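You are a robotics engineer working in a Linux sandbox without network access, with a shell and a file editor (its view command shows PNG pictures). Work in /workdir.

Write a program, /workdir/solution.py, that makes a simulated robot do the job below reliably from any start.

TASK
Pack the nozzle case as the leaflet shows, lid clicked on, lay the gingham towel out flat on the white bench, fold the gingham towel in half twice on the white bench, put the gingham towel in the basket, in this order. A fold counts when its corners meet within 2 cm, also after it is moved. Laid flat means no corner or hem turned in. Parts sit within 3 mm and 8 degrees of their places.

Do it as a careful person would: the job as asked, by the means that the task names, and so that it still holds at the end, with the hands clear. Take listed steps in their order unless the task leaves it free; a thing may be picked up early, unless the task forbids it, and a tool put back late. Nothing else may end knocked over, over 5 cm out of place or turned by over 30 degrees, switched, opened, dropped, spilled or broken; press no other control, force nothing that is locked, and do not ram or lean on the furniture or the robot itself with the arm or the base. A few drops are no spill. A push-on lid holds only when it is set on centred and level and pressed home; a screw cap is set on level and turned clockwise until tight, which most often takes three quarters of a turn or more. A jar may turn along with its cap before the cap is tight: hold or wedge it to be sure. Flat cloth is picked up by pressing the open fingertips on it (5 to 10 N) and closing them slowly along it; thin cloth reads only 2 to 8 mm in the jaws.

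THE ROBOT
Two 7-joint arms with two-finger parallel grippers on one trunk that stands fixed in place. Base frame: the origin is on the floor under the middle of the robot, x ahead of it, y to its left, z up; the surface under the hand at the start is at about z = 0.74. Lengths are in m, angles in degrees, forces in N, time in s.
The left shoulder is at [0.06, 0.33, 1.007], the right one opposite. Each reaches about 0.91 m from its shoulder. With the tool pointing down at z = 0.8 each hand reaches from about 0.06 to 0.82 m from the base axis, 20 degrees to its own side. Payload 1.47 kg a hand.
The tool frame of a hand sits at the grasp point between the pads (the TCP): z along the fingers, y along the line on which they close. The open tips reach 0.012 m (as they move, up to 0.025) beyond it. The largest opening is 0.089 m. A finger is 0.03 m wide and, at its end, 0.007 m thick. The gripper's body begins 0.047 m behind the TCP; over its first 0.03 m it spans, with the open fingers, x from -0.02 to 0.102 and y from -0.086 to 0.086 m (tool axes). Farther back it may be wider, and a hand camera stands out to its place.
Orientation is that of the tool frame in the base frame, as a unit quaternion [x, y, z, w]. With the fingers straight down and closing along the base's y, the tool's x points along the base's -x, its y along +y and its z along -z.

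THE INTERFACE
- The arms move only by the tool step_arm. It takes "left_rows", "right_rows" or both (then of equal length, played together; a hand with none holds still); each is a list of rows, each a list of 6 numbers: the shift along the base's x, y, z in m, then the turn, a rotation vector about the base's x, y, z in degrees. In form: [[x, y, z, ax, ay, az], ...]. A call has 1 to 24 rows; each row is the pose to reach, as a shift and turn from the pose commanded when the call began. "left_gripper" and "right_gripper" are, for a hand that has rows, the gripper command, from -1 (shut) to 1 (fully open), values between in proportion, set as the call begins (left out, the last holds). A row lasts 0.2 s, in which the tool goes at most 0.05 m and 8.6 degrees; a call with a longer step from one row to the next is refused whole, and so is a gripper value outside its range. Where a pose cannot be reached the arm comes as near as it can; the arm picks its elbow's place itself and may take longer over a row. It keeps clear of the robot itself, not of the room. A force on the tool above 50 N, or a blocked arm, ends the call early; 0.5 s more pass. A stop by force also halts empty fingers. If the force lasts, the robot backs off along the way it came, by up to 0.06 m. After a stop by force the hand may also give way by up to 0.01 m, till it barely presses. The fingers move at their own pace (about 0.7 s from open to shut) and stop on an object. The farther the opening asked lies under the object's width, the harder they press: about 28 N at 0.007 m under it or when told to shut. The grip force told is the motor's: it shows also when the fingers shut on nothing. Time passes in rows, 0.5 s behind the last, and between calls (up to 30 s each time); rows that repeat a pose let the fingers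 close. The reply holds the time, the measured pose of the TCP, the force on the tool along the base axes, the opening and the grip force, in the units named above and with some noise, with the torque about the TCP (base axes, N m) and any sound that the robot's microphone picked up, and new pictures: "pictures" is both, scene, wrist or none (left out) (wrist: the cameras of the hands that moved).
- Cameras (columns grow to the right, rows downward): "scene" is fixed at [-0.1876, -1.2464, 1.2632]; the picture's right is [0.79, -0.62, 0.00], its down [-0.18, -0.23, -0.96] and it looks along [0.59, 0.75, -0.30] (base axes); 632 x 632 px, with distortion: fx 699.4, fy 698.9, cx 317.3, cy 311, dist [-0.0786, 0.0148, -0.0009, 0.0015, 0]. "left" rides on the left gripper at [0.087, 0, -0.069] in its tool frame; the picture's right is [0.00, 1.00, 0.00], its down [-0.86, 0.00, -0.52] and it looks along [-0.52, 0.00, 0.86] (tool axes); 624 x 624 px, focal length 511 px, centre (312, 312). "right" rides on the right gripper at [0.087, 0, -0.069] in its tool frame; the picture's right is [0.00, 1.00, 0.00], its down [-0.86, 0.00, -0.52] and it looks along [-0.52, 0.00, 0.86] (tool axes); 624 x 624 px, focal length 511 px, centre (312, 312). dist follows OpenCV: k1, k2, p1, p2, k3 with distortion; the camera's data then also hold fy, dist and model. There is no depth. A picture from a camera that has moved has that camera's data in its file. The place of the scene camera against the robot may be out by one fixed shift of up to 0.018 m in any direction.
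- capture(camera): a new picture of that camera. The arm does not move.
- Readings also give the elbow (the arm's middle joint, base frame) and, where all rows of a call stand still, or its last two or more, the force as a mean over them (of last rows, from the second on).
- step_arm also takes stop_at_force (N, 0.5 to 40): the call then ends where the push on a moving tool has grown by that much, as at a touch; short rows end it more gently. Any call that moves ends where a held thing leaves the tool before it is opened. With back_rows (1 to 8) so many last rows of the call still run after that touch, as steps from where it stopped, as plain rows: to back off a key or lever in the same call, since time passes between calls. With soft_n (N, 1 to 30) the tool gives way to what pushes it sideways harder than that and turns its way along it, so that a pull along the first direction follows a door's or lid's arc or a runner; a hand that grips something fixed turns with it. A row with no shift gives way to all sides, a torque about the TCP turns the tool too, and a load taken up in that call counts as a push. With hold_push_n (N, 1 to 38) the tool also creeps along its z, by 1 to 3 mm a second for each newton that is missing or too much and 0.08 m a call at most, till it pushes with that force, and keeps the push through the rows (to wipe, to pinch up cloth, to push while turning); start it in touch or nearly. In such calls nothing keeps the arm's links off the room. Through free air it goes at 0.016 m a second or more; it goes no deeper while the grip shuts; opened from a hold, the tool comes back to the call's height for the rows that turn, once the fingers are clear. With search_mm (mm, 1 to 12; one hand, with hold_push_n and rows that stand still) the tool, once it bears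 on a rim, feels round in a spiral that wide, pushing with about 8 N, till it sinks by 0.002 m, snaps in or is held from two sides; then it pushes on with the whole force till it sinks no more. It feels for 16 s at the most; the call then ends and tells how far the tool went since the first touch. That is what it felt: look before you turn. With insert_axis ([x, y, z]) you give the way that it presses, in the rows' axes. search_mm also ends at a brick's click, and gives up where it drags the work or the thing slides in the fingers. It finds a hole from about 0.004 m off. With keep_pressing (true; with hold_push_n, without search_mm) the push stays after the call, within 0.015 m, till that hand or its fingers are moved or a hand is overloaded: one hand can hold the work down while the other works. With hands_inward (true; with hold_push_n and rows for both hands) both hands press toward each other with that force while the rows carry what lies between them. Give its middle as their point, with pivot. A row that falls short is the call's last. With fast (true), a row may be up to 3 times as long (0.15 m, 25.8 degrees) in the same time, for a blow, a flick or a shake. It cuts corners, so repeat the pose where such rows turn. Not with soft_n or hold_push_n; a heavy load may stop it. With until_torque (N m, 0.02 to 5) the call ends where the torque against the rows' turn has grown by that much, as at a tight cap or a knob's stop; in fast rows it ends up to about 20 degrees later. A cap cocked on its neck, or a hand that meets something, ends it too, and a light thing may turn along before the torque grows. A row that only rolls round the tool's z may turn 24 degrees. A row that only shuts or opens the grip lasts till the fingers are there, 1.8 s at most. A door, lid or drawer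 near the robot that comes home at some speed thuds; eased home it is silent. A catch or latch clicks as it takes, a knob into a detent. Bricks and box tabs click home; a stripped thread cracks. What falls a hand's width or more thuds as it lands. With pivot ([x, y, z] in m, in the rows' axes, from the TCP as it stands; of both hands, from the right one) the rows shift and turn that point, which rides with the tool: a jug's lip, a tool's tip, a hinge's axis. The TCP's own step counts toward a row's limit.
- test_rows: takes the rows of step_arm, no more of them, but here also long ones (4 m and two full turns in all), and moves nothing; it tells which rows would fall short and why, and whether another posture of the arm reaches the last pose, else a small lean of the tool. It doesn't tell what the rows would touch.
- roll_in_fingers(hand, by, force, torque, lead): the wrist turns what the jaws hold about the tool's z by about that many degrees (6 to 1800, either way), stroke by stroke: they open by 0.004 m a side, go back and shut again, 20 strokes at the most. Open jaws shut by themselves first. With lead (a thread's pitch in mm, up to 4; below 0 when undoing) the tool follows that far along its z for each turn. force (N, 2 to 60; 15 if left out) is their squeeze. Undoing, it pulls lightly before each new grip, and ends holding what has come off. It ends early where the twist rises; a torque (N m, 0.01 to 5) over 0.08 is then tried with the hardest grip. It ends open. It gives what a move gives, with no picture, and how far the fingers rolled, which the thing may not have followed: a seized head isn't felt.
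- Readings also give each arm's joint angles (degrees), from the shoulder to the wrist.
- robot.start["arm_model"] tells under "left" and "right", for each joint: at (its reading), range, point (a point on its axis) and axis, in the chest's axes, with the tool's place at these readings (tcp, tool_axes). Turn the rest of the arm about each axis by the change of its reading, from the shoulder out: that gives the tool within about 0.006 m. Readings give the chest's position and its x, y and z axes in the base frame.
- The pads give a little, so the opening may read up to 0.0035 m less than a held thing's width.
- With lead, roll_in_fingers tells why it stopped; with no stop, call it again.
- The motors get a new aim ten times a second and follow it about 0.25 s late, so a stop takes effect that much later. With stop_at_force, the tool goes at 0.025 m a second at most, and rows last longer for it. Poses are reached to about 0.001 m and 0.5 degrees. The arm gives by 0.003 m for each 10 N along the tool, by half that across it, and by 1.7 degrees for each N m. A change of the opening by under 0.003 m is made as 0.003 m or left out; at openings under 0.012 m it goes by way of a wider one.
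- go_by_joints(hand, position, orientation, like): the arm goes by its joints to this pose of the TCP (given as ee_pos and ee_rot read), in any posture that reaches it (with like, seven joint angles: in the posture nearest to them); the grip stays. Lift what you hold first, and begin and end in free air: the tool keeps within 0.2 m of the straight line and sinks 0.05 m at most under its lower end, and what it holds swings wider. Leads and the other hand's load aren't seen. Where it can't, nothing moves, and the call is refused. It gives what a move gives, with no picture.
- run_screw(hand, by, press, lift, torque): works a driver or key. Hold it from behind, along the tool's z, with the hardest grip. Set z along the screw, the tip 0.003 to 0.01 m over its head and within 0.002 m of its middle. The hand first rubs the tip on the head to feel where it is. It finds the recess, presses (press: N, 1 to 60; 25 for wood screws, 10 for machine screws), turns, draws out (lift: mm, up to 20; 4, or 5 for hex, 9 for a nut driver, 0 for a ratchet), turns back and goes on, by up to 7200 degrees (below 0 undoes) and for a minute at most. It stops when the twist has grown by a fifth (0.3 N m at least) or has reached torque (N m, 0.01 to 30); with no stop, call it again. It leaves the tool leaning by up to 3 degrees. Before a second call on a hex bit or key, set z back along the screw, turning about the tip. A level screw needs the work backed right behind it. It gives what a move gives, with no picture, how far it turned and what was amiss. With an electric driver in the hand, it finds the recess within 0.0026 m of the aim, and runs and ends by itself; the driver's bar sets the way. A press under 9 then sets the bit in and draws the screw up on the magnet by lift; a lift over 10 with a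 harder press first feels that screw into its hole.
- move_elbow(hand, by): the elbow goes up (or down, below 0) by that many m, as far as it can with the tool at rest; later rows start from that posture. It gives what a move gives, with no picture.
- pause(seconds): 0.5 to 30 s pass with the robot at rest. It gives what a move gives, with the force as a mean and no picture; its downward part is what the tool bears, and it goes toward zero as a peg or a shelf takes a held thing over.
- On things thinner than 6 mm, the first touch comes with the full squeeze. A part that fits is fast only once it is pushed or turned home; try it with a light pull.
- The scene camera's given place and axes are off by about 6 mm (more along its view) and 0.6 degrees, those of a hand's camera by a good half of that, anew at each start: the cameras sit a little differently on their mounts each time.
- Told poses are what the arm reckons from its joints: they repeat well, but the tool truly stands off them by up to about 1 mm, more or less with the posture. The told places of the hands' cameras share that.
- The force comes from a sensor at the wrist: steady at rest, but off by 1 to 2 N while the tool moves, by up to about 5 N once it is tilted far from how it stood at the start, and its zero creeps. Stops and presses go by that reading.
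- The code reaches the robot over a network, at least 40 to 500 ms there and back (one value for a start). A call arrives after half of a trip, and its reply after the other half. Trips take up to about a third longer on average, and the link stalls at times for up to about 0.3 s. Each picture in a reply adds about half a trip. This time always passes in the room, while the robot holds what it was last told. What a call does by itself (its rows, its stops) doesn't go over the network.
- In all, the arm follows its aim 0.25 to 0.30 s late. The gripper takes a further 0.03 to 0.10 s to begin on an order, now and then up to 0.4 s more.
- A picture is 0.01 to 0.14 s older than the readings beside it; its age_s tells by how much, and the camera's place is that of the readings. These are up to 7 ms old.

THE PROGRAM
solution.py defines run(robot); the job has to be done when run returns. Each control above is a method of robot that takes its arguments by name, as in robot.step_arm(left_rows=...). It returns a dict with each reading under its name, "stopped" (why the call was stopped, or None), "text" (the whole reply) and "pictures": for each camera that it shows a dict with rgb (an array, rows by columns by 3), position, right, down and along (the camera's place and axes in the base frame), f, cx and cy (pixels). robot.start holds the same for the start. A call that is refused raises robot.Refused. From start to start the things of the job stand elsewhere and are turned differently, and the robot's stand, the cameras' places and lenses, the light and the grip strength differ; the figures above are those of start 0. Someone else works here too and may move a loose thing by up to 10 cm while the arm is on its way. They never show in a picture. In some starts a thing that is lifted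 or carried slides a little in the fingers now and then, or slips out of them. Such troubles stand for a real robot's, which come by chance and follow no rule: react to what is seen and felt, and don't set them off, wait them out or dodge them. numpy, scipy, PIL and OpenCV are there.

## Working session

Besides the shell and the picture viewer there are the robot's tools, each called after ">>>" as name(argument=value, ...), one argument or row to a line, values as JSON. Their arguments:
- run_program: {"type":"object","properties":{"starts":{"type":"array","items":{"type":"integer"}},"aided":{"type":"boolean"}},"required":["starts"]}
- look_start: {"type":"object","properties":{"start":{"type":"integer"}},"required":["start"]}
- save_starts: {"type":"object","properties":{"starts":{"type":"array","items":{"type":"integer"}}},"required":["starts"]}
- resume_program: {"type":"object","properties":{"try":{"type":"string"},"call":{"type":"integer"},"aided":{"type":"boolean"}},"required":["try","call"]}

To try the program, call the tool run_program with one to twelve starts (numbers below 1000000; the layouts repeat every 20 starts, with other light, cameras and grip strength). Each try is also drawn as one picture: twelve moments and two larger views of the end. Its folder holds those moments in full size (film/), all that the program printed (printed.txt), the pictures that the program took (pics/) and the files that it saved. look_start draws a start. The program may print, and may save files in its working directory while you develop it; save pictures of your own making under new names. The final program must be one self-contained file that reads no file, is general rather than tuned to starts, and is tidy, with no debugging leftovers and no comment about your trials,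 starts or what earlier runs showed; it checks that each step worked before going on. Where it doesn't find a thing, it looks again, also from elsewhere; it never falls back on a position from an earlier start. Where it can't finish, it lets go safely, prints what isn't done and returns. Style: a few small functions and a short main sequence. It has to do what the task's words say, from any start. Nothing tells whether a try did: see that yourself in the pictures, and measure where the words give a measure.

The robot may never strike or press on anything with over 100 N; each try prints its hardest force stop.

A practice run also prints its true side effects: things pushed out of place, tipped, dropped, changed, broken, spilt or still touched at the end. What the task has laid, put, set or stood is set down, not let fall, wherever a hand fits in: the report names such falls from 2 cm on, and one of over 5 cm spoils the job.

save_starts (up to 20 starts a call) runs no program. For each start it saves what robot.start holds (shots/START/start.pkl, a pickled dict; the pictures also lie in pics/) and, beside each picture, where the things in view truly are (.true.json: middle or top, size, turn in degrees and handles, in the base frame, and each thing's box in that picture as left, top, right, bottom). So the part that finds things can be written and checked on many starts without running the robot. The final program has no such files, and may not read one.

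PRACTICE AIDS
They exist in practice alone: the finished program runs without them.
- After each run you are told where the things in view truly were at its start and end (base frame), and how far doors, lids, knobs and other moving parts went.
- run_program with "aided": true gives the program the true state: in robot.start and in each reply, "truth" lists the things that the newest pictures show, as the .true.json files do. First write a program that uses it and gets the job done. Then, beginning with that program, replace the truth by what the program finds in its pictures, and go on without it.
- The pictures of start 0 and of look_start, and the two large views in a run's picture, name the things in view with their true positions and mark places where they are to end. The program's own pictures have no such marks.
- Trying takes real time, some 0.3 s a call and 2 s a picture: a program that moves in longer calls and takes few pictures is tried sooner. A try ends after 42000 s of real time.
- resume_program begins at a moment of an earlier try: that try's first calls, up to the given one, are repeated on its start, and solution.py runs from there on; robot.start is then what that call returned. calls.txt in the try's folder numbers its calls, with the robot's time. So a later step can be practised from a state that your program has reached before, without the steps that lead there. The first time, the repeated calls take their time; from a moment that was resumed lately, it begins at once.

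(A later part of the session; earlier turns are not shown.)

```bash
cd /workdir && cat src/d_see.py && cat src/c_case.py
```

```text
# ---------------------------------------------------------------- seeing the bench, the towel and the basket

TOWEL = np.array([0.473, 0.312])
BASKET, RIM = np.array([0.231, 0.306]), 0.785
Bench = namedtuple("Bench", "front middle half")


def disc(mm):
    return cv2.getStructuringElement(cv2.MORPH_ELLIPSE, (2 * mm + 1, 2 * mm + 1))


class Plan:
    """A view redrawn from straight above, one pixel a millimetre, with x down the rows."""

    def __init__(self, view, centre=None, half=(300, 330), z=BENCH + 0.002):
        self.origin = (view.position[:2] + [0.04, 0] if centre is None else centre) - np.array(half) / 1000
        points = at_height(self.origin + np.mgrid[:2 * half[0] + 1, :2 * half[1] + 1].transpose(1, 2, 0) / 1000, z)
        white = np.median(view.rgb[view.grey > np.percentile(view.grey, 85)], 0)
        rgb = cv2.remap(view.rgb / white, np.float32(view.project(points)), None, cv2.INTER_LINEAR, borderValue=(0.7,) * 3)
        red, green, blue = np.log(cv2.GaussianBlur(rgb, (0, 0), 1) + 0.06).transpose(2, 0, 1)
        self.grey, self.brown = (red + green + blue) / 3, green - blue
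        self.pink = np.minimum(red - green, (red + 2 * blue) / 3 - green + 0.03)

    def towel(self):
        red = cv2.dilate(cv2.erode(np.uint8(self.pink > 0.26), disc(1)), disc(22))
        return cv2.morphologyEx(red * (self.pink > 0.075), cv2.MORPH_CLOSE, disc(14))

    def outline(self, mask):
        """The outline of the largest patch of a mask, in the base frame; None if there is none to speak of."""
        outlines = cv2.findContours(np.uint8(mask), cv2.RETR_EXTERNAL, cv2.CHAIN_APPROX_NONE)[0]
        outlines = [outline for outline in outlines if cv2.contourArea(outline) > 0.01 * mask.size]
        return self.origin + max(outlines, key=cv2.contourArea)[:, 0, ::-1] / 1000 if outlines else None


def free_bench(view):
    """The bench's front edge, and the middle and half the width of the free space around the towel, or None."""
    plan = Plan(view)
    towel = plan.towel()
    if plan.outline(towel) is None:
        return None
    middle = int(np.nonzero(towel)[1].mean())
    profile = np.median(np.exp(plan.grey[:, max(middle - 120, 0):middle + 120]), 1)
    front = np.argmax(profile[6:350] - profile[:344]) + 3
    grey = cv2.GaussianBlur(plan.grey, (0, 0), 1)
    edges = (np.abs(2 * grey - np.roll(grey, 4, 1) - np.roll(grey, -4, 1)) > 0.12) > cv2.dilate(towel, disc(25))
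    taken = np.r_[0, np.flatnonzero(edges[front + 40:front + 340].sum(0) > 8), len(grey.T)]
    right, left = plan.origin[1] + np.array([taken[taken <= middle].max(), taken[taken > middle].min()]) / 1000
    return Bench(plan.origin[0] + front / 1000, (left + right) / 2, (left - right) / 2)


def find_basket(view):
    """The middle of the basket and the heading of its length; None unless all of it is seen."""
    plan = Plan(view, z=RIM)
    outline = plan.outline(cv2.morphologyEx(np.uint8(plan.brown > 0.2), cv2.MORPH_OPEN, disc(2)))
    if outline is not None:
        centre, size, angle = cv2.minAreaRect(np.float32(outline))
        if np.all(np.abs(np.sort(size) - BASKET) < 0.015):
            return np.r_[centre, wrap(angle + 90 * (size[0] < size[1]), period=180)]


Shape = namedtuple("Shape", "outline corners sides blunt area")


def towel_shape(view, z=BENCH + 0.002):
    """The towel's corners (near left, near right, far right, far left), the sides after them and how blunt they are."""
    plan = Plan(view, z=z)
    outline = plan.outline(plan.towel())
    if outline is None:
        return None
    outwards = wrap(cv2.minAreaRect(np.float32(outline))[2], period=90) + np.array([135, 225, 315, 45])
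    corners = outline[np.argmax(outline @ unit(outwards).T, 0)]
    blunt = []
    for corner, outward in zip(corners, outwards):
        around = outline[np.linalg.norm(outline - corner, axis=1) < 0.06] - corner
        blunt.append((around @ unit(outward + np.array([-45, 45])).T).max(0).sum() / np.sqrt(2))
    sides = np.linalg.norm(np.roll(corners, -1, 0) - corners, axis=1)
    return Shape(outline, corners, sides, np.array(blunt), cv2.contourArea(np.float32(outline)) / TOWEL.prod())


def lies_in(shape, basket):
    if shape is None or shape.area < 0.2:
        return False
    return np.all(np.abs((shape.outline - basket[:2]) @ unit(basket[2] + np.array([90, 0])).T) < BASKET / 2)


def middle_line(shape):
    """The near and far ends of the line half way between the towel's left and right sides."""
    near, far = shape.corners[:2].mean(0), shape.corners[2:].mean(0)
    axes, length = unit(heading(far - near) + np.array([0, 90])), np.linalg.norm(far - near)
    local = (shape.outline - near) @ axes.T
    local = local[np.abs(local[:, 0] / length - 0.5) < 0.4]
    line = np.mean([np.polyfit(*local[local[:, 1] * side > 0].T, 1) for side in (-1, 1)], 0)
    return [near + np.array([along, np.polyval(line, along)]) @ axes for along in (0, length)]


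def corner_shift(close, corner, outward, z=BENCH + 0.002):
    """How far a corner of the towel lies off its expected place in a close view; None if it is not there."""
    plan = Plan(close, corner, (60, 60), z)
    outline = plan.outline(plan.towel())
    if outline is not None:
        out = (outline - corner) @ unit(outward) - np.maximum(np.linalg.norm(outline - corner, axis=1) - 0.03, 0) / 2
        shift = outline[out > out.max() - 0.0015].mean(0) - corner
        return shift if np.linalg.norm(shift) < 0.025 else None


def edge_shift(close, spot, outward):
    """How far the edge of the folded towel lies beyond a spot in a close view; None if it is not there."""
    plan = Plan(close, spot, (40, 60), BENCH + 0.012)
    outline = plan.outline(plan.towel())
    if outline is not None:
        out, along = ((outline - spot) @ unit(outward + np.array([0, 90])).T).T
        shift = out[np.abs(along) < 0.015].max(initial=-1)
        return shift * unit(outward) if abs(shift) < 0.025 else None


def weave_shift(close, far, spot):
    """How far the checks at a spot of a far view lie off it in a close view; None unless the two agree."""
    fit = cv2.matchTemplate(Plan(close, spot, (41, 41)).pink, Plan(far, spot, (30, 30)).pink, cv2.TM_CCOEFF_NORMED)
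    return (np.array(np.unravel_index(fit.argmax(), fit.shape)) - 11) / 1000 if fit.max() > 0.55 else None


# ---------------------------------------------------------------- seeing the case, its lid and the nozzles

TRAY, PLATE, CARRY = 0.744, 0.756, 0.85
Box = namedtuple("Box", "name size height tints contrast")
CASE = Box("nozzle case", np.array([0.057, 0.158]), 0.006, (0.33, 0.26), 0.45)
LID = Box("lid", np.array([0.056, 0.157]), 0.051, (0.06, 0.1, 0.14), 0.13)
Nozzle = namedtuple("Nozzle", "name height tip grip width row")
LARGE = Nozzle("large nozzle", 0.0325, 0.0063, 0.034, 0.0212, 0.0115)
SMALL = Nozzle("small nozzle", 0.0302, 0.0026, 0.032, 0.015, -0.014)
PEGS = [(kind, along) for kind in (LARGE, SMALL) for along in np.arange(1.5, -2, -1) * 0.0372]


def tealness(view):
    red, green, blue = cv2.GaussianBlur(view.rgb, (0, 0), 0.8).transpose(2, 0, 1) + 12
    teal = np.log((green + blue) / (2 * red))
    return teal - np.percentile(teal[view.grey > np.median(view.grey)], 30)


def box_sides(view, teal, box, places, full, foot=TRAY):
    """How clearly each side of a box shows (0 to 1), for each of its places (x, y, heading)."""
    normal = np.array([[1, 0], [-1, 0], [0, 1], [0, -1]])[:, None]
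    rim = (normal + np.abs(normal[..., ::-1]) * np.linspace(-0.85, 0.85, 10)[:, None]) * box.size / 2
    axes = np.stack([unit(places[:, 2]), unit(places[:, 2] + 90)], 1)[:, None]
    rim, normal = places[:, None, None, :2] + rim @ axes, normal @ axes
    z = foot + box.height * (((view.position[:2] - rim) * normal).sum(-1) < 0)
    seen, drop = view.sees(at_height(rim, z), 4), 0
    for d in (0.0005, 0.0015, 0.004):
        inner, outer = (view.sample(teal, at_height(rim + s * d * normal, z)) for s in (-1, 1))
        drop += np.clip((inner - outer) / full, -1, 1) / 3
    return (drop * seen).sum(-1) / np.maximum(seen.sum(-1), 5)


def fit_box(view, box, guess, span=0.012, full=None):
    """The place of a box near a guess, or None unless a long side and an end show clearly."""
    teal, full = tealness(view), full or box.contrast
    place, _ = search(lambda p: box_sides(view, teal, box, p, full).sum(1), guess, np.array([span, span, 6]), steps=9)
    sides = box_sides(view, teal, box, place[None], full)[0]
    return place if min(sides[:2].max(), sides[2:].max()) > 0.45 else None


def find_box(view, box):
    """The place of the case (strong teal) or of the lid (pale teal); None if it is not seen."""
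    teal = cv2.GaussianBlur(tealness(view), (0, 0), 1.5)
    if box is LID:
        teal *= 1 - cv2.dilate(cv2.erode(np.uint8(teal > 0.33), np.ones((7, 7))), np.ones((15, 15)))
    for tint in box.tints:
        _, blobs, stats, _ = cv2.connectedComponentsWithStats(np.uint8(teal > tint))
        for blob in np.flatnonzero(stats[1:, cv2.CC_STAT_AREA] > 600) + 1:
            spots = view.on_plane(np.argwhere(blobs == blob)[:, ::-1], TRAY + box.height / 2)
            centre, size, angle = cv2.minAreaRect(np.float32(spots))
            if np.all(np.abs(np.log(np.sort(size) / box.size)) < 0.35 + 5 * box.height):
                place = fit_box(view, box, np.r_[centre, wrap(angle + 90 * (size[0] > size[1]), period=180)])
                if place is not None:
                    return place


def tip_score(view, kind, feet):
    """How much the picture looks like an upright nozzle on each foot: a dark hole in a crisp, lone ring."""
    light = np.log(view.grey + 10)
    detail = np.minimum(np.abs(light - cv2.GaussianBlur(light, (0, 0), 2)) / 0.12, 1)
    around = at_height(unit(np.arange(0, 360, 22.5)), 0.0)

    def ring(image, radius):
        return view.sample(image, feet[:, None] + around * radius + [0, 0, kind.height])
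    wall = np.maximum(ring(light, kind.tip), ring(light, kind.tip + 0.002))
    dark = np.sort(np.clip((wall - ring(light, 0.4 * kind.tip).mean(1, keepdims=True)) / 0.35, -1, 1))[:, :6]
    crisp = ring(detail, kind.tip) + 0.5 * ring(detail, 0.7 * kind.tip) - ring(detail, kind.tip + 0.003)
    return dark.mean(1) + crisp.mean(1) - 0.3 * ring(light, kind.tip + 0.003).std(1)


def fit_nozzle(view, kind, guess, span, foot=TRAY):
    return search(lambda xy: tip_score(view, kind, at_height(xy, foot)), guess, span, int(span / 0.0005) | 5, 2)


def loose_nozzle(view, kind, case, not_at):
    """The clearest nozzle of a kind that stands beside the case, or None."""
    spots = view.on_plane(np.mgrid[24:600:2, 24:600:2].reshape(2, -1).T, TRAY + kind.height)
    local = (spots - case[:2]) @ unit(case[2] + np.array([0, 90])).T
    free = np.any(np.abs(local) > CASE.size / 2 + 0.01, 1)
    for spot in not_at:
        free &= np.linalg.norm(spots - spot, axis=1) > 0.008
    scores = tip_score(view, kind, at_height(spots[free], TRAY))
    return spots[free][np.argmax(scores)] if scores.max() > 1.3 else None


def peg_at(case, kind, along):
    return case[:2] + kind.row * unit(case[2]) + along * unit(case[2] + 90)


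def empty_pegs(view, case):
    return [(kind, along) for kind, along in PEGS
            if fit_nozzle(view, kind, peg_at(case, kind, along), 0.002, PLATE)[1] < 1.55]


# ---------------------------------------------------------------- packing the case

def look_around(arms, near, height, finder, what, hand="right"):
    """Looks down at a point, then from around it, till the finder sees what it is after."""
    for shift in [(0, 0), (-0.08, 0.1), (-0.08, -0.1), (0.08, -0.1), (0.08, 0.1)]:
        try:
            arms.move({hand: overhead(hand, np.add(near[:2], shift), BENCH + height)})
        except Setback:
            continue
        view = arms.look(hand)
        found = finder(view)
        if found is not None:
            return found, view
    raise Setback(f"cannot see the {what}")


def survey_case(arms, near):
    """Finds the case again and looks at it from straight above."""
    for _ in range(3):
        aim = near[:2] - [0.06, 0]
        near, view = look_around(arms, aim, 0.33, lambda v: find_box(v, CASE), CASE.name)
        if np.linalg.norm(view.position[:2] - near[:2]) < 0.09:
            break
    return near, view


def pick_nozzle(arms, kind, spot, yaw):
    """Takes the nozzle seen at a spot; returns where it stood, or None if it is not there."""
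    for _ in range(3):
        arms.move({"right": pose(spot, 0.835, yaw)}, width=kind.width + 0.013)
        spot, score = fit_nozzle(arms.look("right"), kind, spot, 0.012)
        if score < 1.5:
            return None
        if np.linalg.norm(spot - arms.at("right")[:2]) < 0.004:
            break
    arms.move({"right": pose(spot, 0.808, yaw)})
    if not arms.move({"right": pose(spot, TRAY + kind.grip, yaw)}, step=0.005, stop_at_force=5):
        arms.hold(RIGHT, width=0)
    taken = abs(arms.opening("right") - kind.width) < 0.003
    if not taken:
        arms.hold(RIGHT, width=kind.width + 0.013)
    arms.move({"right": pose(spot, CARRY, yaw)})
    return spot if taken else None


def held_foot(arms, view, kind):
    """Where the held nozzle's foot is, from the TCP; the cone reads thinner as it slides down."""
    if arms.opening("right") < kind.width - 0.008:
        raise Setback(f"the {kind.name} slipped out")
    here, slides = arms.at("right"), np.linspace(-0.014, 0.014, 57)
    feet = at_height(slides[:, None] * unit(here[3]), 2.4 * (arms.opening("right") - kind.width) - kind.grip)
    tips, around = here[:3] + feet[:, None] + [0, 0, kind.height], at_height(unit(np.arange(0, 360, 11.25)), 0.0)
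    inner, ring, outer = (view.sample(np.log(view.grey + 10), tips + around * (kind.tip + r)) for r in (-6e-4, 0, 6e-4))
    best = np.argmax(np.minimum(np.abs(inner - ring) + np.abs(outer - ring), 0.5).mean(1))
    return feet[best] * ([1, 1, 1] if abs(slides[best]) > 0.0035 else [0, 0, 1])


def set_nozzle(arms, xy, z, foot):
    """Lowers the held nozzle till it touches; tells how far above z its foot stopped."""
    yaw = arms.at("right")[3]
    arms.move({"right": pose(xy - foot[:2], z + 0.025 - foot[2], yaw)})
    arms.move({"right": pose(xy - foot[:2], z - 0.007 - foot[2], yaw)}, step=0.005, stop_at_force=3)
    return arms.at("right")[2] + foot[2] - z


def let_go(arms, hands, by=0.008, height=0.06):
    arms.hold(hands, width=max(arms.opening(hand) for hand in hands) + by)
    arms.rise(hands, height)


def stand_down(arms):
    """Stands whatever the right hand holds down where it is and lifts the hand clear."""
    here = arms.at("right")
    if arms.last["right_gripper_force"] > 5 and arms.opening("right") > 0.005:
        arms.move({"right": pose(here[:2], TRAY + 0.02, here[3])}, step=0.005, stop_at_force=4)
    let_go(arms, RIGHT)


def seat_nozzle(arms, kind, along, case, origin):
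    """Carries the held nozzle to its peg; one that does not go on is put back where it stood."""
    for _ in range(4):
        arms.move({"right": pose(peg_at(case, kind, along), CARRY, case[2] + 180)})
        view = arms.look("right")
        foot, seen = held_foot(arms, view, kind), fit_box(view, CASE, case)
        case = survey_case(arms, case)[0] if seen is None else seen
        if seen is not None and np.linalg.norm(peg_at(case, kind, along) - arms.at("right")[:2]) < 0.005:
            if set_nozzle(arms, peg_at(case, kind, along), PLATE, foot) < 0.011:
                return let_go(arms, RIGHT)
            arms.rise(RIGHT, 0.03)
    arms.move({"right": pose(origin, CARRY, case[2] + 180)})
    set_nozzle(arms, origin, TRAY, held_foot(arms, arms.look("right"), kind))
    let_go(arms, RIGHT)


def pack_nozzles(arms):
    """Fills the pegs in the leaflet's order, large nozzles first; returns the place of the case."""
    case, _ = look_around(arms, (0.5, -0.33), 0.5, lambda v: find_box(v, CASE), CASE.name)
    not_at = []
    for _ in range(16):
        arms.move({"right": overhead("right", case[:2] - [0.06, 0], BENCH + 0.33)}, width=WIDE)
        case, view = survey_case(arms, case)
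        empty = empty_pegs(view, case)
        if not empty:
            return case
        kind, along = empty[0]
        spot = loose_nozzle(view, kind, case, not_at)
        if spot is None:
            spot, _ = look_around(arms, case[:2] - 0.12 * unit(case[2]), 0.28,
                                  lambda v: loose_nozzle(v, kind, case, not_at), kind.name)
        origin = pick_nozzle(arms, kind, spot, case[2] + 180)
        if origin is None:
            not_at = not_at[-3:] + [spot]
        else:
            not_at = []
            seat_nozzle(arms, kind, along, case, origin)
    raise Setback("the nozzles do not all sit on their pegs")


def pick_lid(arms, lid, foot):
    """Takes the lid across its width, a little off its middle so that the camera sees its end."""
    yaw = wrap(lid[2] + 90, 150, 180)
    grip = lid[:2] - 0.005 * unit(yaw)
    arms.move({"right": [pose(grip, 0.85, yaw), pose(grip, foot + 0.08, yaw)]}, width=0.076)
    if not arms.move({"right": pose(grip, foot + 0.046, yaw)}, step=0.005, stop_at_force=5):
        arms.hold(RIGHT, width=0)
    taken = abs(arms.opening("right") - LID.size[0]) < 0.005
    if not taken:
        arms.hold(RIGHT, width=0.076)
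    arms.move({"right": pose(grip, 0.86, yaw)})
    return taken


def align_lid(arms, case):
    """The pose that brings the held lid straight over the case."""
    for _ in range(3):
        yaw = wrap(case[2] + 90, 150, 180)
        arms.move({"right": pose(case[:2] - 0.035 * unit(yaw), 0.86, yaw)})
        view, here = arms.look("right"), arms.at("right")
        if arms.opening("right") < LID.size[0] - 0.01:
            raise Setback("the lid slipped out")
        seen = fit_box(view, CASE, case, full=0.12)
        if seen is not None:
            slides = np.linspace(-0.007, 0.025, 129)
            places = at_height(here[:2] + slides[:, None] * unit(here[3]), here[3] - 90)
            end = box_sides(view, tealness(view), LID, places, 0.25, here[2] - 0.047)[:, 3]
            yaw = wrap(seen[2] + 90, yaw, 180)
            return pose(seen[:2] - (slides[np.argmax(end)] + 0.0015) * unit(yaw), 0.86, yaw), seen
        arms.move({"right": pose(here[:2], 0.95, yaw)})
        case = survey_case(arms, case)[0]
    raise Setback("lost sight of the case")


def press_lid(arms, case):
    """Presses the middle of the lid with shut fingertips; tells whether it is home."""
    yaw = arms.at("right")[3]
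    arms.move({"right": pose(case[:2], 0.85, yaw)})
    arms.move({"right": pose(case[:2], 0.84, yaw)}, width=0, rest=3)
    arms.move({"right": pose(case[:2], 0.815, yaw)}, step=0.005, stop_at_force=4)
    arms.hold(RIGHT, rows=10, hold_push_n=36)
    arms.hold(RIGHT, rows=5, hold_push_n=6)
    top = arms.at("right")[2] - 0.0245
    arms.move({"right": pose(case[:2], 0.87, yaw)})
    return top < TRAY + CASE.height + LID.height + 0.002


def close_lid(arms, case):
    case = survey_case(arms, case)[0]
    lid, foot = look_around(arms, case[:2] + 0.04 * unit(case[2]), 0.33, lambda v: find_box(v, LID), LID.name)[0], TRAY
    for _ in range(5):
        arms.move({"right": pose(lid[:2], 0.88, wrap(lid[2] + 90, 150, 180))}, width=WIDE)
        seen = fit_box(arms.look("right"), LID, lid) if foot == TRAY else lid
        if seen is None or not pick_lid(arms, seen, foot):
            lid = look_around(arms, lid, 0.33, lambda v: find_box(v, LID), LID.name)[0]
            continue
        over, case = align_lid(arms, case)
        arms.move({"right": [over, over - [0, 0, 0.045, 0, 0, 0]]}, step=0.025)
        arms.move({"right": over - [0, 0, 0.075, 0, 0, 0]}, step=0.003, stop_at_force=4)
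        arms.hold(RIGHT, rows=4, hold_push_n=12)
        arms.hold(RIGHT, rows=2, hold_push_n=3)
        let_go(arms, RIGHT, by=0.015)
        if press_lid(arms, case):
            return
        lid, foot = case, PLATE
    raise Setback("the lid does not click on")
```

```bash
cd /workdir && cat build.py && echo ------- && cat src/m_r2.py 2>/dev/null || cat m_r2.py; echo -------; cat q.py; echo -------; cat src/m_log.py 2>/dev/null || cat m_log.py; echo -------; cat src/m_cl.py 2>/dev/null || cat m_cl.py
```

```text
import sys,glob
# usage: build.py [dev_main.py]  -> solution.py
src=''.join(open(f).read() for f in sorted(glob.glob('/workdir/src/[a-y]_*.py')))
if len(sys.argv)>1:
    src+=(open('/workdir/src/z_main.py').read() if glob.glob('/workdir/src/z_main.py') else '')+'\n'+open('/workdir/devhook.py').read()+'\n'+open(sys.argv[1]).read()
else: src+=open('/workdir/src/z_main.py').read()
open('/workdir/solution.py','w').write(src); compile(src,'solution.py','exec'); print(len(src.split('\n')),'lines')
-------
import json
def truth(arms,tag):
    r=arms.robot.capture(camera='scene'); name,q=save(arms,'scene',r['pictures']['scene'],tag); q['truth']=r.get('truth'); pickle.dump(q,open(name+'.pkl','wb'))
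    T=[t for t in r.get('truth') or [] if t['name']=='gingham towel']
    return np.array(T[0]['own_corners'])*1000 if T else np.zeros((4,3))
def wrist(arms,tag):
    r=arms.robot.capture(camera='left'); name,q=save(arms,'left',r['pictures']['left'],tag); pickle.dump(q,open(name+'.pkl','wb'))
def spreadmm(C): return '%.0f/%.0f'%tuple(max(np.linalg.norm((a-b)[:k]) for a in C for b in C) for k in (2,3))
def run(robot):
    Q=json.load(open('/workdir/queue.json')); v=Q.pop(0); json.dump(Q,open('/workdir/queue.json','w')); print({k:x for k,x in v.items() if k not in ('view','bench')})
    arms=Arms(robot); arms.yaw={'left':180,'right':180}
    p=pickle.load(open(v['view'],'rb')); p['rgb']=cv2.imread(v['view'][:-4]+'.png')[...,::-1]
    view=View(p,np.array(p['last']['left_ee_pos']),p['mount'][0]); shape=towel_shape(view); arms.mount['left']=(p['mount'][0],1)
    bench=Bench(*v['bench']); arms.elbow_limit=bench.middle+bench.half+BASKET[0]-.06
    C=truth(arms,'start'); near,far=middle_line(shape); fix=C[:,:2].mean(0)/1000-far; fix[0]=0; near,far=near+fix,far+fix; turn=heading(far-near)
    grip={'left':pose(far-v.get('fi',.03)*unit(turn)+[0,v['off'][0]/1000],CLOTH,180+turn),'right':pose(near+v.get('ni',.018)*unit(turn)+[0,v['off'][1]/1000],CLOTH,180+turn)}
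    reach(arms,grip,[0.08],width=v['stages'][0][0]/1000); touch_down(arms,grip)
    for k,st in enumerate(v['stages']):
        if k:
            if v.get('up'): reach(arms,grip,[v['up']/1000],step=.02); reach(arms,grip,[0.003],step=.02,width=.016)
            reach(arms,grip,[0.003],width=st[0]/1000,rest=1)
        arms.hold(grip,rows=3,hold_push_n=v.get('push',8))
        for w in st[1:]:
            arms.hold(grip,rows=1+(w==0),hold_push_n=v.get('push',8),width=w/1000)
            if w in st[-3:] and (k or w==st[-1]): wrist(arms,'x%d_w%02d'%(k,w))
    if 'ease' in v:
        if v['ease']>0: arms.hold(grip,rows=4,hold_push_n=v['ease'])
        else: arms.rise(BOTH,-v['ease']/1000,rest=1)
        wrist(arms,'x1_eased'); P=truth(arms,'eased'); print('eased',((C-P)[:,1]*np.sign(C[:,1]-far[1]*1000)).round().tolist())
        arms.hold(grip,rows=2,width=0); wrist(arms,'x1_shut')
    P=truth(arms,'pinched'); o=[arms.opening(h)*1000 for h in BOTH]
    reach(arms,grip,[0.02],step=.02); wrist(arms,'xup'); o+=[arms.opening(h)*1000 for h in BOTH]
    print('drawn',((C-P)[:,1]*np.sign(C[:,1]-far[1]*1000)).round().tolist(),'open',np.round(o,1).tolist())
    length=v.get('length',.122)
    grip=carry(arms, grip, [(*middle_of(grip), BENCH + length + 0.035, -turn)], step=0.035)
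    print('hung',[round(arms.opening(h)*1000,1) for h in BOTH])
    for hand, lean, rise in (("left", v.get('ll',60), 0.005), ("right", v.get('rl',15), -0.005)):
        grip.update(leaning({hand: grip[hand] + [0, 0, rise, 0, 0, 0]}, lean, ASIDE))
    grip = lay(arms, grip, length, np.array([bench.front + 0.19, bench.middle + 0.02]), ASIDE, drag=0.05, height=0.013)
    print('laid',spreadmm(truth(arms,'laid')))
    release(arms, grip, 0.02); wrist(arms,'xend')
    if v.get('stow'):
        reach(arms, beside(grip), [0.12]); E=truth(arms,'end'); print('bench',spreadmm(E),(E-E.mean(0)).round().tolist()); stow(arms,bench)
    E=truth(arms,'end'); print('end',spreadmm(E),(E-E.mean(0)).round().tolist())
-------
import json,sys
base=dict(view='/workdir/runs/026_start1111/012_left_overview.pkl',bench=[.2527,.071,.248])
json.dump([{**eval('dict('+a+')'),**base} for a in sys.argv[1:]],open('/workdir/queue.json','w'))
-------
trace('free_bench','find_basket','weave_shift','corner_shift','edge_shift','touch_down')
TAG=['start']; STAGE=['']
_survey=survey
def survey(arms,bench):
    view,s=_survey(arms,bench)
    log('STATE',TAG[0],np.round(s.sides*1000).astype(int).tolist(),np.round(s.blunt*1000).astype(int).tolist(),'%.3f'%s.area); return view,s
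def after(name,tag=None,state=None):
    f=globals()[name]
    def g(arms,*a,**k):
        if state: TAG[0]=state(*a)
        try: r=f(arms,*a,**k)
        except Setback as e: log('MISS',name,e); TAG[0]+='miss'; raise
        if name=='stretch': log('GAP %.0f'%((r['left'][1]-r['right'][1])*1000))
        if tag and STAGE[0]: scene(arms,tag+STAGE[0])
        return r
    globals()[name]=g
after('pinch','pinched'); after('lay','laid'); after('stretch'); after('take_crease','pinched')
after('spread',state=lambda b,s,side,flip:f'spread{"nf"[int(flip)]}{side}'); after('iron',state=lambda *a:'wiped'); after('knead_corner',state=lambda s,i,inset,*a:'flat' if inset<.03 else 'tease%d'%i)
after('fold_once',state=lambda *a:'fold1'); after('fold_again',state=lambda *a:'fold2'); after('centre')
_carry=carry
def carry(arms,grip,stops,**o):
    r=_carry(arms,grip,stops,**o)
    if STAGE[0] and (o.get('rest') or STAGE[0]=='3'): scene(arms,'hang'+STAGE[0])
    return r

def stage(name,tag):
    f=globals()[name]
    def g(arms,*a,**k):
        STAGE[0]=tag; log('STEP',name,arms.last['time_s'])
        try: return f(arms,*a,**k)
        except Exception as e: log('SETBACK',name,repr(e)[:150]); raise
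    globals()[name]=g
for n,t in (('pack_nozzles',''),('close_lid',''),('flatten',''),('fold_once','1'),('fold_again','2'),('stow','3'),('stand_down',''),('put_down','')): stage(n,t)
trace('find_box','pick_nozzle','held_foot','set_nozzle','empty_pegs','pick_lid','press_lid','align_lid')
_to_basket=to_basket
def to_basket(arms,*a):
    log('   w0.000 hold_push  o%.1f'%(arms.opening('left')*1000)); log('SCENE x_pinched3'); _to_basket(arms,*a)
_lies_in=lies_in
def lies_in(s,b):
    r=_lies_in(s,b)
    if r: log('STATE basket',np.round(s.sides*1000).astype(int).tolist())
    return r
-------
exec(open('/workdir/m_log.py').read())
V={}
class Timeout(BaseException): pass
_play2=Arms.play
def play2(self,*a,**k):
    if self.last['time_s']>LIMIT: raise Timeout()
    return _play2(self,*a,**k)
Arms.play=play2
_run=run
LIMIT=560
def pack_nozzles(arms): return None
def close_lid(arms,case): arms.move({'right':pose((0.45,-0.33),0.9,150)})
def run(robot):
    try: _run(robot)
    except Timeout: log('TIMEOUT'); print('timeout')
```

```bash
cd /workdir && cat devhook.py && ls runs/026_start1116 | head -80 && grep -n -B25 -A6 "MISS fold_once" runs/026_start1116/log.txt | cut -c1-220 | head -90
```

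```text
import pickle, os, time, builtins
np.set_printoptions(precision=4, suppress=True, linewidth=200)
START=int(os.getcwd().split('start')[-1].split('_')[0]) if 'start' in os.getcwd() else -1
T0=time.time(); _log=open('log.txt','a'); _n=[0]; TRUTH={}
def log(*a):
    _log.write(' '.join(str(x) for x in a)+'\n'); _log.flush()
def short(x):
    if isinstance(x,(Arms,View)): return ''
    if hasattr(x,'_fields') and hasattr(x,'name'): return x.name
    if isinstance(x,(tuple,list)): return '('+' '.join(short(y) for y in x)+')'
    if isinstance(x,dict): return '{'+' '.join(k[0]+':'+short(y) for k,y in x.items())+'}'
    if isinstance(x,np.ndarray) and x.size>16: return 'arr'
    if isinstance(x,float): return '%.4f'%x
    if callable(x): return ''
    return str(x).replace('\n','')
def trace(*names):
    for name in names:
        def wrapf(f,name=name):
            def g(*a,**k):
                try: r=f(*a,**k)
                except Exception as e: log('  !',name,short(a),'RAISED',repr(e)[:200]); raise
                log('  >',name,short(a)[:150],'=',short(r)[:300]); return r
            return g
        globals()[name]=wrapf(globals()[name])
_look=Arms.look
def save(self,cam,p,tag):
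    _n[0]+=1; name=f'{_n[0]:03d}_{cam}_{tag}'; q=dict(p); rgb=q.pop('rgb'); cv2.imwrite(name+'.png',rgb[...,::-1])
    q['last']={k:x for k,x in self.last.items() if k not in('pictures','truth','text','arm_model')}; q['mount']=self.mount.get(cam); return name,q
def look(self,hand):
    import sys
    v=_look(self,hand); fr=sys._getframe(1)
    name,q=save(self,hand,self.last['pictures'][hand],fr.f_code.co_name.replace('<','').replace('>','')); q['truth']=self.last.get('truth'); pickle.dump(q,open(name+'.pkl','wb'))
    log('LOOK',name,'t=',self.last['time_s'],'real=%.0f'%(time.time()-T0),'mountq %.2f'%self.mount[hand][1]); logtruth(q['truth'])
    return v
Arms.look=look
def scene(self,tag):
    r=self.robot.capture(camera='scene'); name,q=save(self,'scene',r['pictures']['scene'],tag); q['truth']=r.get('truth'); pickle.dump(q,open(name+'.pkl','wb')); log('SCENE',name); logtruth(q['truth'])
def logtruth(T):
    for t in T or []:
        if t['name']=='gingham towel':
            s=str(t['own_corners'])+' top %s open %s'%(t['top_z'],t['lies_open'])
            if TRUTH.get('towel')!=s: TRUTH['towel']=s; log('     TRUE towel',s)
        elif 'nozzle' in t['name'] and 'leaflet' not in t['name']:
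            key=(t['name'],)+tuple(np.round(np.array(t['centre'])/0.004).astype(int))
            if key not in TRUTH: TRUTH[key]=1; log('     TRUE',t['name'],t['centre'],t['yaw'],'tilt',t['tilt'],t['foot_top_z'])
_play=Arms.play
def play(self,rows,width=None,**o):
    try: return _play(self,rows,width,**o)
    finally:
        l=self.last
        if 'pictures' not in o: log('   ',l['time_s'],*[f"{h[0]}{np.round(self.at(h),4).tolist()[:3]}y{self.at(h)[3]:.0f} F{l[h+'_contact_force']} o{l[h+'_opening']*1000:.1f} e{np.round(l[h+'_elbow'],2).tolist()}" for h in rows],'' if width is None else 'w%.3f'%width,o or '',('STOP '+l['stopped'][:110]) if l['stopped'] else '',*[x for x in l['text'].split('\n') if x.startswith('heard') or 'leant' in x])
Arms.play=play
001_left_overview.pkl
001_left_overview.png
002_left_overview.pkl
002_left_overview.png
003_left_overview.pkl
003_left_overview.png
004_left_overview.pkl
004_left_overview.png
005_left_overview.pkl
005_left_overview.png
006_left_overview.pkl
006_left_overview.png
007_left_overview.pkl
007_left_overview.png
008_left_overview.pkl
008_left_overview.png
009_left_overview.pkl
009_left_overview.png
010_left_overview.pkl
010_left_overview.png
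011_left_overview.pkl
011_left_overview.png
012_scene_pinched1.pkl
012_scene_pinched1.png
013_left_overview.pkl
013_left_overview.png
014_left_overview.pkl
014_left_overview.png
015_left_overview.pkl
015_left_overview.png
016_left_overview.pkl
016_left_overview.png
017_left_overview.pkl
017_left_overview.png
calls.txt
film
film.png
log.txt
pics
printed.txt
solution.py
175-    269.9 l[0.6699, 0.1677, 0.7658]y136 F[-0.7, -0.1, 6.3] o32.8 e[0.28, 0.19, 1.16] w0.034 {'hold_push_n': 6} 
176-    271.4 l[0.6699, 0.1679, 0.7662]y136 F[-0.6, -0.2, 6.7] o23.2 e[0.28, 0.19, 1.16] w0.024 {'hold_push_n': 6} 
177-    272.9 l[0.6699, 0.168, 0.7648]y136 F[-0.5, 0.9, 4.7] o44.4 e[0.28, 0.19, 1.16] w0.044 {'hold_push_n': 6} 
178-    274.1 l[0.6663, 0.1688, 0.8461]y136 F[-0.1, 0.6, 0.5] o44.0 e[0.25, 0.2, 1.19]   
179-    276.8 l[0.4191, -0.0354, 1.197]y180 F[-0.8, 0.5, 2.1] o88.8 e[0.08, 0.32, 1.3] r[0.4669, -0.4959, 0.9196]y180 F[-0.6, -0.1, 0.2] o88.8 e[0.08, -0.39, 1.3] w0.089  
180-LOOK 011_left_overview t= 278.8 real=5228 mountq 0.86
181-     TRUE towel [[0.382, 0.201, 0.743], [0.381, -0.275, 0.742], [0.696, -0.275, 0.748], [0.69, 0.19, 0.746]] top 0.75 open 0.99
182-    281.1 l[0.5469, 0.1129, 0.9489]y180 F[-1.0, 0.7, 0.6] o88.8 e[0.15, 0.23, 1.27]   
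183-STATE flat [476, 312, 468, 308] [5, 6, 3, 11] 1.005
184-STEP fold_once 281.1
185-    287.7 r[0.6689, -0.1498, 0.8992]y360 F[-0.3, 0.0, -0.3] o40.4 e[0.25, -0.22, 1.2] l[0.4067, 0.0711, 0.8989]y180 F[-0.6, 0.4, 0.8] o40.0 e[0.1, 0.31, 1.3] w0.040  
186-    289.8 r[0.6693, -0.0395, 0.8499]y360 F[-0.2, -0.6, -0.1] o40.4 e[0.27, -0.18, 1.15] l[0.4077, -0.0383, 0.8499]y180 F[-0.5, 0.8, 0.8] o40.0 e[0.11, 0.2, 1.27] w0.040  
187-  > weave_shift (  [ 0.6691 -0.0398]) = [-0.001  0.002]
188-  > weave_shift (  [ 0.4071 -0.0389]) = [0.    0.003]
189-    292.6 r[0.6685, -0.0376, 0.8168]y360 F[-0.1, -0.2, 0.0] o40.4 e[0.27, -0.17, 1.14] l[0.4073, -0.0349, 0.8169]y180 F[-0.6, 0.5, 0.4] o40.0 e[0.12, 0.19, 1.26]   
190-    295.4 r[0.6685, -0.0376, 0.77]y360 F[-0.4, -0.2, -0.1] o40.4 e[0.28, -0.17, 1.13] l[0.4072, -0.037, 0.7693]y180 F[-0.7, 0.5, 0.8] o40.0 e[0.12, 0.16, 1.24]  {'stop_at_force': 4} 
191-  > touch_down ( {r:[  0.6681  -0.0378   0.745  359.787    0.       0.    ] l:[  0.4071  -0.0359   0.745  179.787    0.       0.    ]}) = True
192-    296.6 r[0.6699, -0.0367, 0.7657]y359 F[-1.3, -1.1, 7.2] o40.8 e[0.28, -0.17, 1.12] l[0.4073, -0.0377, 0.7653]y180 F[-1.6, 1.2, 8.1] o40.0 e[0.12, 0.16, 1.24]  {'hold_push_n': 8} 
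193-    298.0 r[0.6701, -0.0361, 0.7667]y360 F[-0.1, -0.1, 7.9] o28.4 e[0.28, -0.17, 1.12] l[0.4085, -0.037, 0.766]y180 F[-0.5, 1.7, 8.6] o28.0 e[0.12, 0.16, 1.24] w0.028 {'hold_push_n': 8} 
194-    300.0 r[0.6705, -0.0364, 0.7669]y360 F[0.2, -0.3, 7.9] o15.2 e[0.28, -0.17, 1.12] l[0.4082, -0.0375, 0.7665]y180 F[-1.2, 2.1, 8.6] o16.4 e[0.12, 0.16, 1.24] w0.016 {'hold_push_n': 8} 
195-    301.7 r[0.6701, -0.0362, 0.7664]y360 F[-0.1, 0.0, 7.7] o2.4 e[0.28, -0.17, 1.12] l[0.4082, -0.0371, 0.7658]y180 F[-1.3, 2.3, 8.9] o2.4 e[0.12, 0.16, 1.24] w0.000 {'hold_push_n': 8} 
196-SCENE 012_scene_pinched1
197-     TRUE towel [[0.381, 0.183, 0.743], [0.384, -0.258, 0.742], [0.699, -0.256, 0.748], [0.689, 0.177, 0.755]] top 0.759 open 0.93
198-    303.9 r[0.6658, -0.0398, 0.7814]y360 F[-0.4, -0.4, 0.1] o2.4 e[0.28, -0.17, 1.13] l[0.406, -0.0367, 0.7858]y179 F[-0.4, 0.8, 0.4] o2.4 e[0.12, 0.16, 1.25]   
199-    305.3 r[0.6662, -0.0387, 0.8823]y360 F[-0.7, -0.4, 0.0] o2.4 e[0.26, -0.18, 1.17] l[0.4057, -0.0363, 0.872]y180 F[-0.3, 0.6, 0.6] o2.4 e[0.1, 0.21, 1.28]   
200:MISS fold_once a pose was out of reach
201-SETBACK fold_once Setback('a pose was out of reach')
202-STEP put_down 305.3
203-    307.0 l[0.4051, -0.0544, 0.8844]y180 F[-0.5, 0.8, 0.9] o2.4 e[0.1, 0.2, 1.27] r[0.6644, -0.0683, 0.9011]y360 F[-0.8, -0.4, 0.0] o2.4 e[0.25, -0.19, 1.19]   
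204-MISS lay a pose was out of reach
205-SETBACK put_down Setback('a pose was out of reach')
206-    309.1 l[0.4055, -0.0539, 0.8843]y180 F[-0.5, 0.7, 1.0] o40.4 e[0.1, 0.2, 1.27] r[0.6648, -0.0698, 0.9023]y360 F[-0.3, -0.4, 0.3] o39.6 e[0.25, -0.19, 1.19] w0.040  
```

```bash
cd /workdir && ls runs/ | tail -30 && ls runs/024_start90[0-3] | head -40 && cat t_fake.py | head -120
```

```text
025_start1011
025_start1013
025_start1014
025_start1016
025_start1017
025_start1018
026_start1101
026_start1102
026_start1106
026_start1107
026_start1110
026_start1111
026_start1112
026_start1113
026_start1114
026_start1116
026_start1117
026_start1118
027_start1111
028_start1111
029_start1111
030_start1111
031_start1111
032_start1111
033_start1111
034_start1111
035_start1111
036_start1111
037_start1111
038_start1111
runs/024_start901:
001_right_look_around.pkl
001_right_look_around.png
002_right_look_around.pkl
002_right_look_around.png
003_right_pick_nozzle.pkl
003_right_pick_nozzle.png
004_right_look_around.pkl
004_right_look_around.png
005_right_pick_nozzle.pkl
005_right_pick_nozzle.png
006_right_seat_nozzle.pkl
006_right_seat_nozzle.png
007_right_look_around.pkl
007_right_look_around.png
008_right_pick_nozzle.pkl
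008_right_pick_nozzle.png
009_right_seat_nozzle.pkl
009_right_seat_nozzle.png
010_right_look_around.pkl
010_right_look_around.png
011_right_pick_nozzle.pkl
011_right_pick_nozzle.png
012_right_seat_nozzle.pkl
012_right_seat_nozzle.png
013_right_look_around.pkl
013_right_look_around.png
014_right_pick_nozzle.pkl
014_right_pick_nozzle.png
015_right_seat_nozzle.pkl
015_right_seat_nozzle.png
016_right_look_around.pkl
016_right_look_around.png
017_right_pick_nozzle.pkl
017_right_pick_nozzle.png
018_right_seat_nozzle.pkl
018_right_seat_nozzle.png
019_right_look_around.pkl
019_right_look_around.png
020_right_pick_nozzle.pkl
# offline: kinematic stand-in for the robot, to catch plain errors and refused rows
import sys,os,pickle,numpy as np
os.makedirs('/tmp/fk_start0',exist_ok=True); os.chdir('/tmp/fk_start0')
exec(open("/workdir/solution.py").read().replace(">400: raise",">4000: raise")); LIMIT=9999
LAY=pickle.load(open('/workdir/layouts.pkl','rb'))
class Fake:
    def __init__(s):
        s.start=dict(pickle.load(open('/workdir/shots/0/start.pkl','rb'))); s.start['pictures']={}; s.last=dict(s.start); s.notes=[]
    def step_arm(s,**k):
        l=dict(s.last); l['stopped']=None; l['text']=''
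        for h in BOTH:
            if h+'_rows' in k:
                R=np.array(k[h+'_rows']); d=np.diff(np.vstack([np.zeros(6),R]),axis=0)
                assert np.linalg.norm(d[:,:3],axis=1).max()<=0.05 and np.linalg.norm(d[:,3:],axis=1).max()<=8.6,(h,np.abs(d).max(0))
                l[h+'_ee_pos']=(np.array(l[h+'_ee_pos'])+R[-1,:3]).tolist(); r=Rotation.from_rotvec(R[-1,3:],degrees=True)*Rotation.from_quat(l[h+'_ee_rot']); l[h+'_ee_rot']=r.as_quat().tolist()
                if h+'_gripper' in k: l[h+'_opening']=max((k[h+'_gripper']+1)*WIDE/2,0.005)
                if k.get('hold_push_n') in (6,8,10) and k.get(h+'_gripper')==-1: s.notes.append(h[0]+'%.0f/%.0f/%.0f'%tuple(A.at(h)[3:]))
        l['time_s']+=0.2*len(R)+0.7; s.last=l; return l
    def move_elbow(s,**k): return s.last
    def capture(s,**k): return None
wrist=scene=lambda *a:None; corner_shift=weave_shift=edge_shift=lambda *a:np.zeros(2); Arms.view=lambda s,h:None; Arms.look=lambda s,h:None
def rect(x,y,dx,dy):
    c=np.array([[x,y+dy/2],[x,y-dy/2],[x+dx,y-dy/2],[x+dx,y+dy/2]])
    return Shape(np.vstack([np.linspace(c[k-1],c[k],50) for k in range(4)]),c,np.array([dy,dx,dy,dx]),np.zeros(4),dx*dy/TOWEL.prod())
for n in (0,2,6,13,14):
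    DONE=[0]; r=Fake(); A=Arms(r); l=LAY[n]; b=Bench(l['front']-0.005,(l['tray']+l['basket'])/2,abs(l['tray']-l['basket'])/2); f,m,h=b; A.elbow_limit=m+h+.171
    s=rect(f+.03,m-.01,.312,.473); towel_shape=lambda v:s
    survey(A,b); spread(A,b,rect(f+.15,m,.1,.28),NEAR,True); survey(A,b); centre(A,b,rect(f+.08,m,.3,.47)); spread(A,b,rect(f+.04,m,.3,.47),NEAR,False); survey(A,b)
    iron(A,b,s,NEAR); survey(A,b); [knead_corner(A,s,i,.034,(.044,.059,WIDE)) for i in range(4)]; survey(A,b); k=1 if m>0.04 else -1; fold_once(A,b,None,s); y=np.clip(.03+.04*k,m-.06,m+.06); survey(A,b)
    _rel=release
    def release(a,g,w=0.028): r.notes.append('|'+' '.join('%.0f/%.0f'%tuple(A.at(h)[4:]) for h in g)); _rel(a,g,w)
    fold_again(A,b,None,rect(np.clip(.36,f+.06,f+.075)-.025,y,.237,.312)); survey(A,b)
    to_basket(A,take_crease(A,rect(f+.07,m-.05,.237,.156),20),np.r_[f+.18,m+.39,5]); put_down(A,b); release=_rel
    print(n,'%.2f %.2f %.3f'%b,k,*r.notes[4:],round(A.last['time_s']))
```

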